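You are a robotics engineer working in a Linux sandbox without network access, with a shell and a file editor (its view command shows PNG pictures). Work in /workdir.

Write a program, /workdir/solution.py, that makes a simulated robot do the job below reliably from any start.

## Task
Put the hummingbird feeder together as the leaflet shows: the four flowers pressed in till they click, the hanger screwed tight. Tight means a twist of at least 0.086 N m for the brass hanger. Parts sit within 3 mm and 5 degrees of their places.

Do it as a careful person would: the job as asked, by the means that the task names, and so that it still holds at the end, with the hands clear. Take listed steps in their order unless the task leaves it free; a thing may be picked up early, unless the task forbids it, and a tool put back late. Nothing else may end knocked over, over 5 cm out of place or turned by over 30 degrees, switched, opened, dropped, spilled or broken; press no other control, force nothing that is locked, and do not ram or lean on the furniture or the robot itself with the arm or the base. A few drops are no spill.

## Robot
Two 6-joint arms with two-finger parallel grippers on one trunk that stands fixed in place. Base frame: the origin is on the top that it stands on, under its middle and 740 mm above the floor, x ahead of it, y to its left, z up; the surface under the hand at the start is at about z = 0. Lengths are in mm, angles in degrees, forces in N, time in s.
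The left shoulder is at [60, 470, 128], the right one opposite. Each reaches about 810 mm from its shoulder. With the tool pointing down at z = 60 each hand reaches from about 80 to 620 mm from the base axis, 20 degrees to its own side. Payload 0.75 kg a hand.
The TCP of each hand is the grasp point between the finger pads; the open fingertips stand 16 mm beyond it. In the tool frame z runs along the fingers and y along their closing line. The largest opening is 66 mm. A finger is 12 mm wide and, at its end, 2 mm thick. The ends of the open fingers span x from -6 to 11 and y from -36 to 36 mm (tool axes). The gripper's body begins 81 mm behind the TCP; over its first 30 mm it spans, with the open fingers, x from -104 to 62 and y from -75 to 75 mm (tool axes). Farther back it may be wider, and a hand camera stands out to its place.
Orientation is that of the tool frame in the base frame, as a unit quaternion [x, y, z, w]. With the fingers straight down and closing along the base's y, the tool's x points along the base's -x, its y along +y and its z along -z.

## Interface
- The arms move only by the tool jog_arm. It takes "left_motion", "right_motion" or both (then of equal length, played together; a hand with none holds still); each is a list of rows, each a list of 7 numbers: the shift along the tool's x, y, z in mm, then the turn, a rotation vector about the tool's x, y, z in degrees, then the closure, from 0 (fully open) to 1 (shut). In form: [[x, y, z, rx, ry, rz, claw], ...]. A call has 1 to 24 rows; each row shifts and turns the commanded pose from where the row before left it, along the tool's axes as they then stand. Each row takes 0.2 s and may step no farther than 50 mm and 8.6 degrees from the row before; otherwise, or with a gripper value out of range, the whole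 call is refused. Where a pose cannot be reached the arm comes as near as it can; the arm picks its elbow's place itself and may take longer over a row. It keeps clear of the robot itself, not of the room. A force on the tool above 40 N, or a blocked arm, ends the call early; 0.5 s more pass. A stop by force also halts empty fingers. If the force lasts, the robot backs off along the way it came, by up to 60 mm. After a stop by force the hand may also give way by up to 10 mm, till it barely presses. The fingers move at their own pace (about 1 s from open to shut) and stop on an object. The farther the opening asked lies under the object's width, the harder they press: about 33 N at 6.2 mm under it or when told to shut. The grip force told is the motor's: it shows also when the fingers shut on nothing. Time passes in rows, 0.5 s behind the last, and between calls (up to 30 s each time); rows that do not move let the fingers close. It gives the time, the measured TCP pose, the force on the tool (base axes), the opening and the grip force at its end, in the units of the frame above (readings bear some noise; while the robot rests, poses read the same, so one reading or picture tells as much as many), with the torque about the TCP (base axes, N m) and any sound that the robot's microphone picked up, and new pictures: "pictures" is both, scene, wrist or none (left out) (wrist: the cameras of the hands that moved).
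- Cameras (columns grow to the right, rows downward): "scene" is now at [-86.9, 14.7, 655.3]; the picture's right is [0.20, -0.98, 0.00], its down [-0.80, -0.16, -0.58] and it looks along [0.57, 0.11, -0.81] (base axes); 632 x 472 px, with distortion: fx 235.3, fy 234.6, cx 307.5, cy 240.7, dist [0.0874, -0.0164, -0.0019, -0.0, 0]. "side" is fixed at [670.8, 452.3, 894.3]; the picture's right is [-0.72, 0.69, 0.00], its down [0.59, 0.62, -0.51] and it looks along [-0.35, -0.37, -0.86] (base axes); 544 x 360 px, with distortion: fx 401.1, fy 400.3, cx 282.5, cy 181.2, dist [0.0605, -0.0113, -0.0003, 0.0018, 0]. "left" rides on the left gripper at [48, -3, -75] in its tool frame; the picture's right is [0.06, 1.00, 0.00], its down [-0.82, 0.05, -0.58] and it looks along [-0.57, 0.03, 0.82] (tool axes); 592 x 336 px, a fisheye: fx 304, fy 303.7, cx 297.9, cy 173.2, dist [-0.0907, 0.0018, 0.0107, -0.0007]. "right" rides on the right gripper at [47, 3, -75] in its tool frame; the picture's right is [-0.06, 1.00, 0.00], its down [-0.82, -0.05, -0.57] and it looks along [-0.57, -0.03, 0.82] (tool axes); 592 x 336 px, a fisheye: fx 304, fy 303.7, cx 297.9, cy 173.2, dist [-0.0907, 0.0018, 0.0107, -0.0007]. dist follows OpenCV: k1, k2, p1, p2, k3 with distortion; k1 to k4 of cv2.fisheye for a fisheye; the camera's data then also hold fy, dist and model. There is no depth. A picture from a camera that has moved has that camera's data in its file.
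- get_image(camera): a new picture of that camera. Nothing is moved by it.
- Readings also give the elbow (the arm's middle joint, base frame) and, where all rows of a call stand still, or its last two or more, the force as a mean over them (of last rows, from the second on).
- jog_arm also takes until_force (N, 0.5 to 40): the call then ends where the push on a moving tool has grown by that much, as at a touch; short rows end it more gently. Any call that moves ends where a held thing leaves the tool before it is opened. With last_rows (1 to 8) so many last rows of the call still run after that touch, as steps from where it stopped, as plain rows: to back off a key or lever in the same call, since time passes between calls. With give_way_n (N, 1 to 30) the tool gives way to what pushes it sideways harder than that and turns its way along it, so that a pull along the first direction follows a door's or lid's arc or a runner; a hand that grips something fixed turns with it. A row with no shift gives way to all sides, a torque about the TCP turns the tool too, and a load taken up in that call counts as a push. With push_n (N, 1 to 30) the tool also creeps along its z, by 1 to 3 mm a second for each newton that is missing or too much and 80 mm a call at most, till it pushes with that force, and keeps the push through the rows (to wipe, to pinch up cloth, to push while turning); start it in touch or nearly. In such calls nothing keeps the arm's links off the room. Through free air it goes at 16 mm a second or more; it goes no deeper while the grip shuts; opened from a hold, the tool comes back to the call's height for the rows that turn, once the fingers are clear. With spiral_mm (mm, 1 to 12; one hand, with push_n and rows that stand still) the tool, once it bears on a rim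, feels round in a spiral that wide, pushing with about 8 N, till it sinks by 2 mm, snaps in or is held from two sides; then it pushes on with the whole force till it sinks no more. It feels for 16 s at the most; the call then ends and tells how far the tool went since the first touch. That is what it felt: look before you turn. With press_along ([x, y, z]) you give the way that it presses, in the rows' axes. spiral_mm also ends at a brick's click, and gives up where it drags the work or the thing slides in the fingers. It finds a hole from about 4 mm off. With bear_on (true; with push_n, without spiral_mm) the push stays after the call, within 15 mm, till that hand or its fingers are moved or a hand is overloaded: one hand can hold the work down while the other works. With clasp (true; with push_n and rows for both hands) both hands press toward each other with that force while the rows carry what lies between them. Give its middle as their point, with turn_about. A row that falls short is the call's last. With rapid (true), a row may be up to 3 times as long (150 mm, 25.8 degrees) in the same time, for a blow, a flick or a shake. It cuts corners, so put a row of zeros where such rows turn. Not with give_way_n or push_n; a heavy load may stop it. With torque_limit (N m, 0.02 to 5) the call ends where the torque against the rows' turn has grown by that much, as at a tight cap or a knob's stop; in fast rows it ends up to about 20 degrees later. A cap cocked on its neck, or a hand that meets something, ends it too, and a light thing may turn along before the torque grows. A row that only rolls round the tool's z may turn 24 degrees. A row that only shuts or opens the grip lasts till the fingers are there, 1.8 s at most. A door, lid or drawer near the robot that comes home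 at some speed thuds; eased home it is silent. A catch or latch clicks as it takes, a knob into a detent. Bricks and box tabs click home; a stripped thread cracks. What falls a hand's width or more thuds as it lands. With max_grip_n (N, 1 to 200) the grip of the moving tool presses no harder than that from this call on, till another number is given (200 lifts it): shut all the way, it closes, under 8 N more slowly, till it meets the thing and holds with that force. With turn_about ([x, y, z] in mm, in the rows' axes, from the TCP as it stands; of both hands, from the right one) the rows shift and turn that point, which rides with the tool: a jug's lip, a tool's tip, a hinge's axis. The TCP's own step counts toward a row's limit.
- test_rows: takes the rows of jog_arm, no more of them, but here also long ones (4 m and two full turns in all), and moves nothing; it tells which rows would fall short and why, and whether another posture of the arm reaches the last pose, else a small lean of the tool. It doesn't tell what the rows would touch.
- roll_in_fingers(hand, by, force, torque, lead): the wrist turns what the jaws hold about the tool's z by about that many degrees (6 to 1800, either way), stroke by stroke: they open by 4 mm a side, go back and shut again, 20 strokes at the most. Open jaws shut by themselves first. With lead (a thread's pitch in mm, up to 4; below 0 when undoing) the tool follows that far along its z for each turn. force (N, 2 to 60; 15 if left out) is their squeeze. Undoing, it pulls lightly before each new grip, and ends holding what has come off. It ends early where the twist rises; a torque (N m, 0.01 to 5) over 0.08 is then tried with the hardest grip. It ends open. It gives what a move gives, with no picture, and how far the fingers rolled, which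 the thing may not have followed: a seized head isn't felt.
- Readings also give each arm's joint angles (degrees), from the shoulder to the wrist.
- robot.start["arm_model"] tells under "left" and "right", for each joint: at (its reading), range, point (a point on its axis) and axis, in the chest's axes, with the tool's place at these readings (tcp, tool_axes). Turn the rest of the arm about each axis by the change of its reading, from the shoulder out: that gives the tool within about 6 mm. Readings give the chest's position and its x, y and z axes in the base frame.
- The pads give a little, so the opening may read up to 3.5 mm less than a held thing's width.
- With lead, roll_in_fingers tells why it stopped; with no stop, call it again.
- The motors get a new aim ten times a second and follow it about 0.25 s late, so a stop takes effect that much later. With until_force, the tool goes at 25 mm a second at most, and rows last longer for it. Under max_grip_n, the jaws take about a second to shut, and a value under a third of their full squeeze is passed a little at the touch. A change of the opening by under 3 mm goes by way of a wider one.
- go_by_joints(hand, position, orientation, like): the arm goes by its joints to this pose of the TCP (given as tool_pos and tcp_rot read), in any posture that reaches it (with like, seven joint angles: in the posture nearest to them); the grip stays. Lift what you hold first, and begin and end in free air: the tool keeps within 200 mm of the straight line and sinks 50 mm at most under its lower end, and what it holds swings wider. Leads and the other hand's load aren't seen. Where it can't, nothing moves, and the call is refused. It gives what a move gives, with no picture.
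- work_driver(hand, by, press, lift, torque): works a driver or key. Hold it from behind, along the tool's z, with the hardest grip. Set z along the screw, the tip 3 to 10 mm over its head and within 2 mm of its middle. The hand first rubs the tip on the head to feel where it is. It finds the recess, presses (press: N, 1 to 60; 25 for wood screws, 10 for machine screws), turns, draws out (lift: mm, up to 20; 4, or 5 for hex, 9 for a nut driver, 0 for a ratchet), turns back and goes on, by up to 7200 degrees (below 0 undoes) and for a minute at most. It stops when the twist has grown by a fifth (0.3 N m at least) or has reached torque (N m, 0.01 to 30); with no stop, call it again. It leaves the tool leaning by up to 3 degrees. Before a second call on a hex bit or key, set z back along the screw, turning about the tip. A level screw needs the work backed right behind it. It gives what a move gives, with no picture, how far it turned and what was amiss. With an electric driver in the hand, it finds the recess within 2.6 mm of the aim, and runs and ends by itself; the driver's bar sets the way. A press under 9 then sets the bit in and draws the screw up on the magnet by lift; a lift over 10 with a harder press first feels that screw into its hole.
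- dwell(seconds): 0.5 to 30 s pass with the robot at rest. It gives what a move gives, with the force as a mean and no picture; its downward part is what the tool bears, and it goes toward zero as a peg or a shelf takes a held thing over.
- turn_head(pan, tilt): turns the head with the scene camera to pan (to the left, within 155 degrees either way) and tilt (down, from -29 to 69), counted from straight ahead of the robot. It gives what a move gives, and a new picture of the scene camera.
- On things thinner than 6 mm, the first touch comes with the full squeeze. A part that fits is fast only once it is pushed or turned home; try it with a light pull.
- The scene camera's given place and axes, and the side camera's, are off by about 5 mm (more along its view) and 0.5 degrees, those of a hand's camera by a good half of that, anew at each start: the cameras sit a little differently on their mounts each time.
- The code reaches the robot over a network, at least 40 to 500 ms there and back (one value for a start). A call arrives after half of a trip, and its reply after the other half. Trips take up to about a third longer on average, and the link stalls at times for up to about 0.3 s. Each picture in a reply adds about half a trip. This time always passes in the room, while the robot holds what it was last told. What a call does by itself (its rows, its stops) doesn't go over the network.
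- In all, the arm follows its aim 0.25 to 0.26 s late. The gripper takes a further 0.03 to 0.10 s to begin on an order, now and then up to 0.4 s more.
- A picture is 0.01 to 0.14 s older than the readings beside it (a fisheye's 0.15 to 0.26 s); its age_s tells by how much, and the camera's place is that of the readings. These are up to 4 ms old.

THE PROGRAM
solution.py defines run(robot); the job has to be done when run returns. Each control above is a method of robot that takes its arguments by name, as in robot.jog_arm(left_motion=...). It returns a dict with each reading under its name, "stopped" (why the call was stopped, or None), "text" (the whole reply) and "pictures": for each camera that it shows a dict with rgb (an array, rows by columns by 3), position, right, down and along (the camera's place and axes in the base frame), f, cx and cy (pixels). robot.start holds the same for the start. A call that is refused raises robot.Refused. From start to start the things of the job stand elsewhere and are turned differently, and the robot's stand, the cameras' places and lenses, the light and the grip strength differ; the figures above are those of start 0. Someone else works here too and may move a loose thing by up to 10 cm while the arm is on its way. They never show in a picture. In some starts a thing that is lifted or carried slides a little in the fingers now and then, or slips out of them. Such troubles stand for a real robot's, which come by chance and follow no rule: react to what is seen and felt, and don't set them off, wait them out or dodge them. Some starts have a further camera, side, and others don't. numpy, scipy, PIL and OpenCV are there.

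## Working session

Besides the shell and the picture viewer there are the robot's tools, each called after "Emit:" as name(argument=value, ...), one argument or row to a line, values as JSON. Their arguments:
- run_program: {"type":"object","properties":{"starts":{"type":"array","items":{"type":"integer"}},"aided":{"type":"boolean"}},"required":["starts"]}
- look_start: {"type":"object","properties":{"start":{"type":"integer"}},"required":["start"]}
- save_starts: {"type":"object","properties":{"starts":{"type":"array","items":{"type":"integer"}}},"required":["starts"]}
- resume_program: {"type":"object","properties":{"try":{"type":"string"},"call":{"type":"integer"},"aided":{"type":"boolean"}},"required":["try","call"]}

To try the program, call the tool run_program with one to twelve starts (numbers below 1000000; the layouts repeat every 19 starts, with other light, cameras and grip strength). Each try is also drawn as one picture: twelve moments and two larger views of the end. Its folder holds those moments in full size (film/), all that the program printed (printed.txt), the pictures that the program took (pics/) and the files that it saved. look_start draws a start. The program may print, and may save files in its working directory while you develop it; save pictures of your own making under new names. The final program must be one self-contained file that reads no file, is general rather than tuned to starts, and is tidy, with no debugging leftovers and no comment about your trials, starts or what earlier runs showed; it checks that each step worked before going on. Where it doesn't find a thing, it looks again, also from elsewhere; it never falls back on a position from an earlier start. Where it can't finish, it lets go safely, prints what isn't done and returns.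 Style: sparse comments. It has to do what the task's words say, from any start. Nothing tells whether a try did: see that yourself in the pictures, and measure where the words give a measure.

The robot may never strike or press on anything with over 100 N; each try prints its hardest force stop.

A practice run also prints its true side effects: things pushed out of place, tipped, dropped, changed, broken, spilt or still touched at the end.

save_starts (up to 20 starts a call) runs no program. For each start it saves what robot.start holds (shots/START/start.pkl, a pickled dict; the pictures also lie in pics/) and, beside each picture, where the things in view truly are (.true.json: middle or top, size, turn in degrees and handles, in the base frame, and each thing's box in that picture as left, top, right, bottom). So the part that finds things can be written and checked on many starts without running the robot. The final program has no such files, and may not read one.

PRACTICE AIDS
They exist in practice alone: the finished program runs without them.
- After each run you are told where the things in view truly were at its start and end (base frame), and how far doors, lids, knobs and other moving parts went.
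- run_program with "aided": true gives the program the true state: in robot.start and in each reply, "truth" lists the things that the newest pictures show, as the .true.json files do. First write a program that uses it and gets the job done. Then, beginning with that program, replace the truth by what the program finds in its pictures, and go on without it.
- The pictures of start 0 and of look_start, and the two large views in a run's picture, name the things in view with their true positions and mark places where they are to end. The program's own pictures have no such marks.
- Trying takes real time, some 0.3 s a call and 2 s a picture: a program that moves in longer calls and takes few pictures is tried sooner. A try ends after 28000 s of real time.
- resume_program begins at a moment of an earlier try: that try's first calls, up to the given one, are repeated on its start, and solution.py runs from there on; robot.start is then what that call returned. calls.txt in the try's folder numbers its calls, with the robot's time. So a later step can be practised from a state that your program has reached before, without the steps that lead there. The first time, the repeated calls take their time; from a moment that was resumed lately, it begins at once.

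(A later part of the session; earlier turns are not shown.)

Emit:
run_program(
  starts=[3129,3130,3131,3132,3133,3134,3135,3136,3137,3138,3139,3140],
)

```text
start 3129: the program ran to its end; ended at 608 s after 419 calls; force stops 0; side effects: none; picture: runs/037_start3129/film.png
truly, at the start (base frame, mm): feeder basin middle [313.0, 139.0, 39.0], turned 23.0 degrees; feeder cover middle [491.0, 415.0, 14.0], turned -10.0 degrees; ant guard cup middle [211.0, 311.0, 11.0], turned 120.0 degrees; brass hanger middle [408.0, -320.0, 42.0], turned 164.0 degrees; feeder flower middle [251.0, -240.0, 12.0], turned -22.0 degrees; feeder flower middle [516.0, -50.0, 12.0], turned -75.0 degrees; feeder flower middle [301.0, -316.0, 11.0], turned 151.0 degrees; feeder flower middle [537.0, 72.0, 12.0], turned -102.0 degrees; drying board middle [370.0, -180.0, 14.0], turned -90.0 degrees; feeder leaflet middle [712.0, 185.0, 133.0], turned -90.0 degrees
truly, at the end (base frame, mm): feeder basin middle [217.0, 6.0, 39.0], turned -20.0 degrees; feeder cover middle [218.0, 5.0, 34.0], turned -81.0 degrees; ant guard cup middle [218.0, 5.0, 59.0], turned 45.0 degrees; brass hanger middle [217.0, 6.0, 111.0], turned -151.0 degrees; feeder flower middle [170.0, -3.0, 35.0], turned 3.0 degrees; feeder flower middle [225.0, -42.0, 35.0], turned -54.0 degrees; feeder flower middle [265.0, 13.0, 35.0], turned 4.0 degrees; feeder flower middle [210.0, 52.0, 35.0], turned 22.0 degrees; drying board middle [370.0, -180.0, 14.0], turned -90.0 degrees
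The cover is in, seen 0.8 mm from its place.
The flower is in, seen 0.6 mm from its place.
The flower is in, seen 0.6 mm from its place.
The flower is in, seen 1.0 mm from its place.
The flower is in, seen 0.7 mm from its place.
The ant guard cup is in, seen 0.5 mm from its place.
The hanger is in, seen 0.3 mm from its place.
The feeder is put together.

start 3130: the program ran to its end; ended at 709 s after 422 calls; force stops 0; side effects: none; picture: runs/037_start3130/film.png
truly, at the start (base frame, mm): feeder basin middle [391.0, 140.0, 39.0], turned -47.0 degrees; feeder cover middle [333.0, 458.0, 14.0], turned 11.0 degrees; ant guard cup middle [106.0, 206.0, 11.0], turned 146.0 degrees; brass hanger middle [277.0, -41.0, 42.0], turned 111.0 degrees; feeder flower middle [522.0, -113.0, 12.0], turned 160.0 degrees; feeder flower middle [480.0, -291.0, 12.0], turned -19.0 degrees; feeder flower middle [552.0, -35.0, 12.0], turned -150.0 degrees; feeder flower middle [536.0, -268.0, 12.0], turned 14.0 degrees; drying board middle [370.0, -180.0, 14.0], turned -90.0 degrees; feeder leaflet middle [707.0, 174.0, 133.0], turned -96.0 degrees
truly, at the end (base frame, mm): feeder basin middle [204.0, 81.0, 39.0], turned -89.0 degrees; feeder cover middle [205.0, 81.0, 34.0], turned -89.0 degrees; ant guard cup middle [205.0, 81.0, 59.0], turned 165.0 degrees; brass hanger middle [204.0, 81.0, 111.0], turned 64.0 degrees; feeder flower middle [157.0, 80.0, 35.0], turned 146.0 degrees; feeder flower middle [253.0, 82.0, 35.0], turned -24.0 degrees; feeder flower middle [206.0, 33.0, 35.0], turned -158.0 degrees; feeder flower middle [204.0, 129.0, 35.0], turned 64.0 degrees; drying board middle [370.0, -180.0, 14.0], turned -90.0 degrees
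The cover is in, seen 0.9 mm from its place.
The flower is in, seen 1.6 mm from its place.
The flower is in, seen 0.8 mm from its place.
The flower is in, seen 2.0 mm from its place.
The flower is in, seen 1.0 mm from its place.
The ant guard cup is in, seen 0.8 mm from its place.
The hanger is in, seen 0.6 mm from its place.
The feeder is put together.

start 3131: the program ran to its end; ended at 834 s after 450 calls; force stops 0; side effects: none; picture: runs/037_start3131/film.png
truly, at the start (base frame, mm): feeder basin middle [422.0, 172.0, 39.0], turned 172.0 degrees; feeder cover middle [256.0, 422.0, 14.0], turned 160.0 degrees; ant guard cup middle [160.0, 174.0, 11.0], turned -150.0 degrees; brass hanger middle [235.0, -156.0, 42.0], turned -8.0 degrees; feeder flower middle [555.0, -47.0, 11.0], turned 31.0 degrees; feeder flower middle [305.0, -54.0, 12.0], turned 5.0 degrees; feeder flower middle [442.0, -315.0, 12.0], turned 79.0 degrees; feeder flower middle [211.0, -212.0, 12.0], turned 140.0 degrees; drying board middle [466.0, -121.0, 14.0], turned -85.0 degrees; feeder leaflet middle [672.0, 231.0, 133.0], turned -91.0 degrees
truly, at the end (base frame, mm): feeder basin middle [234.0, -10.0, 39.0], turned 123.0 degrees; feeder cover middle [234.0, -10.0, 34.0], turned 93.0 degrees; ant guard cup middle [234.0, -10.0, 59.0], turned -120.0 degrees; brass hanger middle [234.0, -10.0, 111.0], turned 35.0 degrees; feeder flower middle [282.0, -8.0, 35.0], turned -89.0 degrees; feeder flower middle [237.0, -58.0, 35.0], turned -70.0 degrees; feeder flower middle [186.0, -12.0, 35.0], turned 111.0 degrees; feeder flower middle [232.0, 38.0, 35.0], turned 135.0 degrees; drying board middle [465.0, -119.0, 14.0], turned -85.0 degrees
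The cover is in, seen 0.7 mm from its place.
The flower is in, seen 0.7 mm from its place.
The flower is in, seen 0.7 mm from its place.
Setback: the flower is not where it was
The flower is in, seen 0.6 mm from its place.
The flower is in, seen 0.6 mm from its place.
The ant guard cup is in, seen 0.6 mm from its place.
The hanger is in, seen 0.6 mm from its place.
The feeder is put together.

start 3132: the program ran to its end; ended at 786 s after 463 calls; force stops 0; side effects: none; picture: runs/037_start3132/film.png
truly, at the start (base frame, mm): feeder basin middle [270.0, 27.0, 39.0], turned -166.0 degrees; feeder cover middle [366.0, 266.0, 14.0], turned 25.0 degrees; ant guard cup middle [195.0, 350.0, 11.0], turned -38.0 degrees; brass hanger middle [204.0, -259.0, 7.0], turned 124.0 degrees; feeder flower middle [521.0, -314.0, 12.0], turned -24.0 degrees; feeder flower middle [114.0, -92.0, 12.0], turned -85.0 degrees; feeder flower middle [504.0, -111.0, 12.0], turned -17.0 degrees; feeder flower middle [383.0, -393.0, 12.0], turned -28.0 degrees; drying board middle [320.0, -230.0, 14.0], turned -90.0 degrees; feeder leaflet middle [666.0, 159.0, 133.0], turned -91.0 degrees
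truly, at the end (base frame, mm): feeder basin middle [238.0, -13.0, 39.0], turned 159.0 degrees; feeder cover middle [238.0, -14.0, 34.0], turned -22.0 degrees; ant guard cup middle [238.0, -14.0, 59.0], turned -60.0 degrees; brass hanger middle [238.0, -13.0, 111.0], turned -153.0 degrees; feeder flower middle [194.0, 4.0, 35.0], turned -14.0 degrees; feeder flower middle [221.0, -58.0, 35.0], turned -86.0 degrees; feeder flower middle [256.0, 31.0, 35.0], turned -60.0 degrees; feeder flower middle [283.0, -31.0, 35.0], turned -30.0 degrees; drying board middle [320.0, -230.0, 14.0], turned -90.0 degrees
The cover is in, seen 0.7 mm from its place.
The flower is in, seen 0.8 mm from its place.
The flower is in, seen 0.5 mm from its place.
The flower is in, seen 0.5 mm from its place.
The flower is in, seen 0.6 mm from its place.
The ant guard cup is in, seen 0.4 mm from its place.
The hanger is in, seen 0.4 mm from its place.
The feeder is put together.

start 3133: the program ran to its end; ended at 871 s after 549 calls; force stops 0; side effects: none; picture: runs/037_start3133/film.png
truly, at the start (base frame, mm): feeder basin middle [362.0, 161.0, 39.0], turned -167.0 degrees; feeder cover middle [296.0, 410.0, 14.0], turned -29.0 degrees; ant guard cup middle [108.0, 98.0, 11.0], turned -137.0 degrees; brass hanger middle [222.0, -244.0, 42.0], turned -62.0 degrees; feeder flower middle [429.0, -167.0, 12.0], turned 6.0 degrees; feeder flower middle [487.0, -356.0, 12.0], turned 152.0 degrees; feeder flower middle [297.0, -4.0, 12.0], turned 53.0 degrees; feeder flower middle [129.0, -28.0, 12.0], turned -161.0 degrees; drying board middle [320.0, -230.0, 14.0], turned -90.0 degrees; feeder leaflet middle [643.0, 196.0, 133.0], turned -86.0 degrees
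truly, at the end (base frame, mm): feeder basin middle [208.0, -8.0, 39.0], turned 164.0 degrees; feeder cover middle [208.0, -8.0, 34.0], turned -137.0 degrees; ant guard cup middle [208.0, -8.0, 59.0], turned 179.0 degrees; brass hanger middle [208.0, -8.0, 111.0], turned -148.0 degrees; feeder flower middle [240.0, -44.0, 35.0], turned 74.0 degrees; feeder flower middle [175.0, 27.0, 35.0], turned -121.0 degrees; feeder flower middle [243.0, 24.0, 35.0], turned 104.0 degrees; feeder flower middle [173.0, -41.0, 35.0], turned 99.0 degrees; drying board middle [320.0, -230.0, 14.0], turned -90.0 degrees
Setback: the left arm cannot reach
Setback: the left arm cannot reach
The cover is in, seen 0.8 mm from its place.
Setback: the flower is not where it was
The flower is in, seen 0.5 mm from its place.
The flower is in, seen 1.5 mm from its place.
The flower is in, seen 1.1 mm from its place.
The flower is in, seen 0.9 mm from its place.
The ant guard cup is in, seen 0.4 mm from its place.
The hanger is in, seen 0.9 mm from its place.
The feeder is put together.

start 3134: the program ran to its end; ended at 667 s after 432 calls; force stops 0; side effects: none; picture: runs/037_start3134/film.png
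truly, at the start (base frame, mm): feeder basin middle [269.0, -67.0, 39.0], turned 87.0 degrees; feeder cover middle [311.0, 308.0, 14.0], turned 20.0 degrees; ant guard cup middle [34.0, 245.0, 11.0], turned 120.0 degrees; brass hanger middle [86.0, -261.0, 42.0], turned -109.0 degrees; feeder flower middle [290.0, -525.0, 12.0], turned 124.0 degrees; feeder flower middle [364.0, -371.0, 12.0], turned -20.0 degrees; feeder flower middle [127.0, -329.0, 12.0], turned 104.0 degrees; feeder flower middle [420.0, -307.0, 12.0], turned -126.0 degrees; drying board middle [220.0, -330.0, 14.0], turned -90.0 degrees; canning jar middle [570.0, 800.0, 59.0], turned -101.0 degrees; feeder leaflet middle [503.0, -45.0, 133.0], turned -84.0 degrees
truly, at the end (base frame, mm): feeder basin middle [198.0, -113.0, 39.0], turned 83.0 degrees; feeder cover middle [198.0, -114.0, 34.0], turned -40.0 degrees; ant guard cup middle [198.0, -113.0, 59.0], turned 136.0 degrees; brass hanger middle [198.0, -113.0, 111.0], turned -152.0 degrees; feeder flower middle [161.0, -83.0, 35.0], turned 143.0 degrees; feeder flower middle [236.0, -144.0, 35.0], turned -16.0 degrees; feeder flower middle [229.0, -77.0, 35.0], turned -6.0 degrees; feeder flower middle [168.0, -151.0, 35.0], turned 46.0 degrees; drying board middle [220.0, -330.0, 14.0], turned -90.0 degrees
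The cover is in, seen 0.8 mm from its place.
The flower is in, seen 0.7 mm from its place.
The flower is in, seen 1.3 mm from its place.
The flower is in, seen 0.4 mm from its place.
The flower is in, seen 0.7 mm from its place.
Setback: no clear way for the left arm
The ant guard cup is in, seen 0.9 mm from its place.
The hanger is in, seen 0.2 mm from its place.
The feeder is put together.

start 3135: the program ran to its end; ended at 849 s after 444 calls; force stops 0; side effects: none; picture: runs/037_start3135/film.png
truly, at the start (base frame, mm): feeder basin middle [440.0, 10.0, 39.0], turned 91.0 degrees; feeder cover middle [533.0, 336.0, 14.0], turned -132.0 degrees; ant guard cup middle [230.0, 251.0, 11.0], turned 48.0 degrees; brass hanger middle [263.0, -154.0, 42.0], turned -116.0 degrees; feeder flower middle [495.0, -237.0, 12.0], turned -26.0 degrees; feeder flower middle [479.0, -129.0, 12.0], turned 141.0 degrees; feeder flower middle [270.0, 10.0, 12.0], turned -39.0 degrees; feeder flower middle [238.0, -267.0, 12.0], turned 150.0 degrees; drying board middle [370.0, -280.0, 14.0], turned -90.0 degrees; feeder leaflet middle [651.0, -5.0, 133.0], turned -90.0 degrees
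truly, at the end (base frame, mm): feeder basin middle [228.0, -32.0, 39.0], turned 32.0 degrees; feeder cover middle [227.0, -33.0, 34.0], turned 121.0 degrees; ant guard cup middle [227.0, -33.0, 59.0], turned 3.0 degrees; brass hanger middle [228.0, -32.0, 111.0], turned -161.0 degrees; feeder flower middle [268.0, -8.0, 35.0], turned -82.0 degrees; feeder flower middle [186.0, -57.0, 35.0], turned 90.0 degrees; feeder flower middle [203.0, 9.0, 35.0], turned -95.0 degrees; feeder flower middle [252.0, -74.0, 35.0], turned -135.0 degrees; drying board middle [370.0, -280.0, 14.0], turned -90.0 degrees
The cover is in, seen 0.9 mm from its place.
The flower is in, seen 0.7 mm from its place.
Setback: the flower is not where it was
The flower is in, seen 0.8 mm from its place.
The flower is in, seen 1.0 mm from its place.
The flower is in, seen 0.9 mm from its place.
The ant guard cup is in, seen 0.6 mm from its place.
The hanger is in, seen 0.3 mm from its place.
The feeder is put together.

start 3136: the program ran to its end; ended at 598 s after 408 calls; force stops 0; side effects: none; picture: runs/037_start3136/film.png
truly, at the start (base frame, mm): feeder basin middle [351.0, 80.0, 39.0], turned -38.0 degrees; feeder cover middle [306.0, 442.0, 14.0], turned -125.0 degrees; ant guard cup middle [132.0, 141.0, 11.0], turned 136.0 degrees; brass hanger middle [245.0, -99.0, 42.0], turned -54.0 degrees; feeder flower middle [479.0, -273.0, 12.0], turned 165.0 degrees; feeder flower middle [534.0, -28.0, 12.0], turned -167.0 degrees; feeder flower middle [241.0, -183.0, 12.0], turned -17.0 degrees; feeder flower middle [499.0, -217.0, 12.0], turned 159.0 degrees; drying board middle [370.0, -180.0, 14.0], turned -90.0 degrees; feeder leaflet middle [641.0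, 309.0, 133.0], turned -86.0 degrees
truly, at the end (base frame, mm): feeder basin middle [218.0, 9.0, 39.0], turned -78.0 degrees; feeder cover middle [218.0, 8.0, 34.0], turned 166.0 degrees; ant guard cup middle [218.0, 8.0, 59.0], turned 140.0 degrees; brass hanger middle [218.0, 9.0, 111.0], turned -151.0 degrees; feeder flower middle [230.0, 55.0, 35.0], turned -154.0 degrees; feeder flower middle [206.0, -38.0, 35.0], turned 160.0 degrees; feeder flower middle [265.0, -3.0, 35.0], turned -53.0 degrees; feeder flower middle [172.0, 20.0, 35.0], turned 131.0 degrees; drying board middle [370.0, -180.0, 14.0], turned -90.0 degrees; feeder leaflet middle [641.0, 309.0, 133.0], turned -86.0 degrees
The cover is in, seen 0.5 mm from its place.
The flower is in, seen 1.1 mm from its place.
The flower is in, seen 0.4 mm from its place.
The flower is in, seen 0.9 mm from its place.
The flower is in, seen 0.6 mm from its place.
The ant guard cup is in, seen 0.9 mm from its place.
The hanger is in, seen 1.0 mm from its place.
The feeder is put together.

start 3137: the program ran to its end; ended at 683 s after 461 calls; force stops 0; side effects: none; picture: runs/037_start3137/film.png
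truly, at the start (base frame, mm): feeder basin middle [402.0, 85.0, 39.0], turned -21.0 degrees; feeder cover middle [413.0, 483.0, 14.0], turned 17.0 degrees; ant guard cup middle [376.0, 285.0, 11.0], turned -107.0 degrees; brass hanger middle [400.0, -278.0, 58.0], turned 50.0 degrees; feeder flower middle [248.0, -258.0, 12.0], turned -168.0 degrees; feeder flower middle [496.0, -118.0, 12.0], turned 142.0 degrees; feeder flower middle [253.0, -342.0, 12.0], turned 149.0 degrees; feeder flower middle [211.0, -93.0, 12.0], turned 151.0 degrees; drying board middle [370.0, -180.0, 14.0], turned -90.0 degrees; feeder leaflet middle [675.0, 286.0, 133.0], turned -93.0 degrees
truly, at the end (base frame, mm): feeder basin middle [227.0, 2.0, 39.0], turned -57.0 degrees; feeder cover middle [228.0, 2.0, 34.0], turned -86.0 degrees; ant guard cup middle [228.0, 2.0, 59.0], turned -118.0 degrees; brass hanger middle [227.0, 2.0, 111.0], turned 31.0 degrees; feeder flower middle [276.0, 5.0, 35.0], turned -45.0 degrees; feeder flower middle [225.0, 50.0, 35.0], turned -146.0 degrees; feeder flower middle [180.0, -1.0, 35.0], turned -168.0 degrees; feeder flower middle [232.0, -46.0, 35.0], turned 138.0 degrees; drying board middle [370.0, -180.0, 14.0], turned -90.0 degrees; feeder leaflet middle [675.0, 286.0, 133.0], turned -93.0 degrees
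The cover is in, seen 0.7 mm from its place.
The flower is in, seen 0.9 mm from its place.
The flower is in, seen 1.0 mm from its place.
The flower is in, seen 0.5 mm from its place.
The flower is in, seen 0.5 mm from its place.
The ant guard cup is in, seen 1.8 mm from its place.
The hanger is in, seen 0.7 mm from its place.
The feeder is put together.

start 3138: the program ran to its end; ended at 649 s after 447 calls; force stops 0; side effects: none; picture: runs/037_start3138/film.png
truly, at the start (base frame, mm): feeder basin middle [412.0, 108.0, 39.0], turned 106.0 degrees; feeder cover middle [366.0, 336.0, 14.0], turned -11.0 degrees; ant guard cup middle [229.0, 131.0, 11.0], turned -50.0 degrees; brass hanger middle [492.0, -130.0, 58.0], turned -130.0 degrees; feeder flower middle [176.0, -215.0, 12.0], turned -58.0 degrees; feeder flower middle [481.0, -51.0, 12.0], turned 12.0 degrees; feeder flower middle [196.0, 10.0, 12.0], turned 7.0 degrees; feeder flower middle [249.0, 30.0, 12.0], turned -80.0 degrees; drying board middle [429.0, -213.0, 14.0], turned -112.0 degrees; feeder leaflet middle [679.0, 279.0, 133.0], turned -86.0 degrees
truly, at the end (base frame, mm): feeder basin middle [234.0, -40.0, 39.0], turned 73.0 degrees; feeder cover middle [235.0, -40.0, 34.0], turned -45.0 degrees; ant guard cup middle [235.0, -40.0, 59.0], turned -71.0 degrees; brass hanger middle [234.0, -40.0, 111.0], turned -149.0 degrees; feeder flower middle [269.0, -74.0, 35.0], turned -37.0 degrees; feeder flower middle [201.0, -5.0, 35.0], turned -74.0 degrees; feeder flower middle [269.0, -6.0, 35.0], turned -43.0 degrees; feeder flower middle [201.0, -73.0, 35.0], turned -117.0 degrees; drying board middle [429.0, -213.0, 14.0], turned -112.0 degrees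; feeder leaflet middle [679.0, 279.0, 133.0], turned -86.0 degrees
The cover is in, seen 0.5 mm from its place.
The flower is in, seen 0.6 mm from its place.
The flower is in, seen 0.6 mm from its place.
The flower is in, seen 0.8 mm from its place.
The flower is in, seen 0.4 mm from its place.
The ant guard cup is in, seen 0.9 mm from its place.
The hanger is in, seen 0.3 mm from its place.
The feeder is put together.

start 3139: the program ran to its end; ended at 637 s after 442 calls; force stops 0; side effects: none; picture: runs/037_start3139/film.png
truly, at the start (base frame, mm): feeder basin middle [379.0, 40.0, 39.0], turned -40.0 degrees; feeder cover middle [366.0, 303.0, 14.0], turned -106.0 degrees; ant guard cup middle [195.0, 213.0, 11.0], turned -179.0 degrees; brass hanger middle [321.0, -431.0, 7.0], turned -8.0 degrees; feeder flower middle [200.0, -162.0, 12.0], turned 3.0 degrees; feeder flower middle [488.0, -372.0, 12.0], turned -152.0 degrees; feeder flower middle [174.0, -216.0, 12.0], turned -8.0 degrees; feeder flower middle [458.0, -152.0, 12.0], turned 34.0 degrees; drying board middle [351.0, -271.0, 14.0], turned -89.0 degrees; feeder leaflet middle [709.0, 126.0, 133.0], turned -89.0 degrees
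truly, at the end (base frame, mm): feeder basin middle [218.0, -14.0, 39.0], turned -82.0 degrees; feeder cover middle [217.0, -14.0, 34.0], turned -172.0 degrees; ant guard cup middle [217.0, -14.0, 59.0], turned 109.0 degrees; brass hanger middle [218.0, -14.0, 111.0], turned 28.0 degrees; feeder flower middle [169.0, -21.0, 35.0], turned -16.0 degrees; feeder flower middle [210.0, 33.0, 35.0], turned -53.0 degrees; feeder flower middle [264.0, -7.0, 35.0], turned -30.0 degrees; feeder flower middle [224.0, -62.0, 35.0], turned 55.0 degrees; drying board middle [351.0, -271.0, 14.0], turned -89.0 degrees
The cover is in, seen 0.8 mm from its place.
The flower is in, seen 0.5 mm from its place.
The flower is in, seen 0.7 mm from its place.
The flower is in, seen 0.3 mm from its place.
Setback: the flower is not where it was
The flower is in, seen 1.2 mm from its place.
The ant guard cup is in, seen 1.1 mm from its place.
The hanger is in, seen 0.3 mm from its place.
The feeder is put together.

start 3140: the program ran to its end; ended at 689 s after 446 calls; force stops 0; side effects: none; picture: runs/037_start3140/film.png
truly, at the start (base frame, mm): feeder basin middle [372.0, 87.0, 39.0], turned 138.0 degrees; feeder cover middle [456.0, 388.0, 14.0], turned -61.0 degrees; ant guard cup middle [256.0, 344.0, 11.0], turned 160.0 degrees; brass hanger middle [382.0, -141.0, 58.0], turned 88.0 degrees; feeder flower middle [460.0, -356.0, 12.0], turned -163.0 degrees; feeder flower middle [238.0, -177.0, 12.0], turned 126.0 degrees; feeder flower middle [503.0, -161.0, 12.0], turned 90.0 degrees; feeder flower middle [499.0, -267.0, 12.0], turned -137.0 degrees; drying board middle [352.0, -197.0, 14.0], turned -95.0 degrees; feeder leaflet middle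 [692.0, 228.0, 133.0], turned -94.0 degrees
truly, at the end (base frame, mm): feeder basin middle [216.0, -4.0, 39.0], turned 105.0 degrees; feeder cover middle [215.0, -4.0, 34.0], turned -135.0 degrees; ant guard cup middle [217.0, -4.0, 59.0], turned 98.0 degrees; brass hanger middle [216.0, -4.0, 111.0], turned 31.0 degrees; feeder flower middle [181.0, 30.0, 35.0], turned -79.0 degrees; feeder flower middle [249.0, 30.0, 35.0], turned 32.0 degrees; feeder flower middle [250.0, -38.0, 35.0], turned -108.0 degrees; feeder flower middle [182.0, -38.0, 35.0], turned -96.0 degrees; drying board middle [352.0, -197.0, 14.0], turned -95.0 degrees
The cover is in, seen 0.6 mm from its place.
The flower is in, seen 1.4 mm from its place.
Setback: the flower is not where it was
The flower is in, seen 0.6 mm from its place.
The flower is in, seen 0.9 mm from its place.
The flower is in, seen 0.7 mm from its place.
The ant guard cup is in, seen 1.4 mm from its place.
The hanger is in, seen 0.8 mm from its place.
The feeder is put together.
```

```bash
cd /workdir && cmp solution.py old/solution_031.py && echo same && wc -l solution.py && python3 -m py_compile solution.py && echo compiled && ls runs | tail -15 && cat runs/037_start3133/printed.txt | tail -40
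```

```text
same
1915 solution.py
compiled
034_start3103
035_start3079
036_start3079
037_start3129
037_start3130
037_start3131
037_start3132
037_start3133
037_start3134
037_start3135
037_start3136
037_start3137
037_start3138
037_start3139
037_start3140
Setback: the left arm cannot reach
Setback: the left arm cannot reach
The cover is in, seen 0.8 mm from its place.
Setback: the flower is not where it was
The flower is in, seen 0.5 mm from its place.
The flower is in, seen 1.5 mm from its place.
The flower is in, seen 1.1 mm from its place.
The flower is in, seen 0.9 mm from its place.
The ant guard cup is in, seen 0.4 mm from its place.
The hanger is in, seen 0.9 mm from its place.
The feeder is put together.
```

View /workdir/runs/037_start3133/film.png

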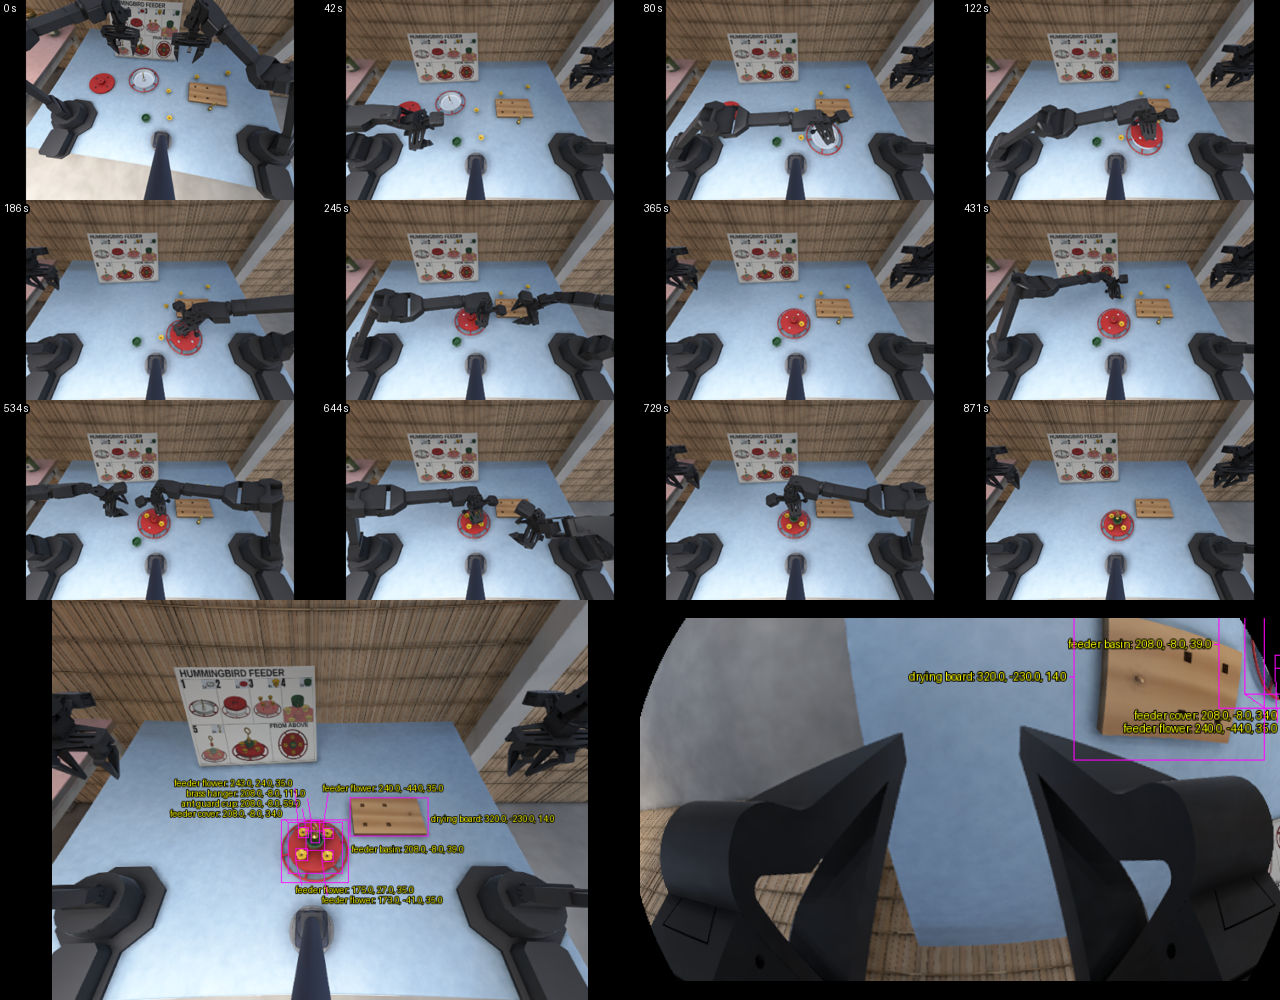

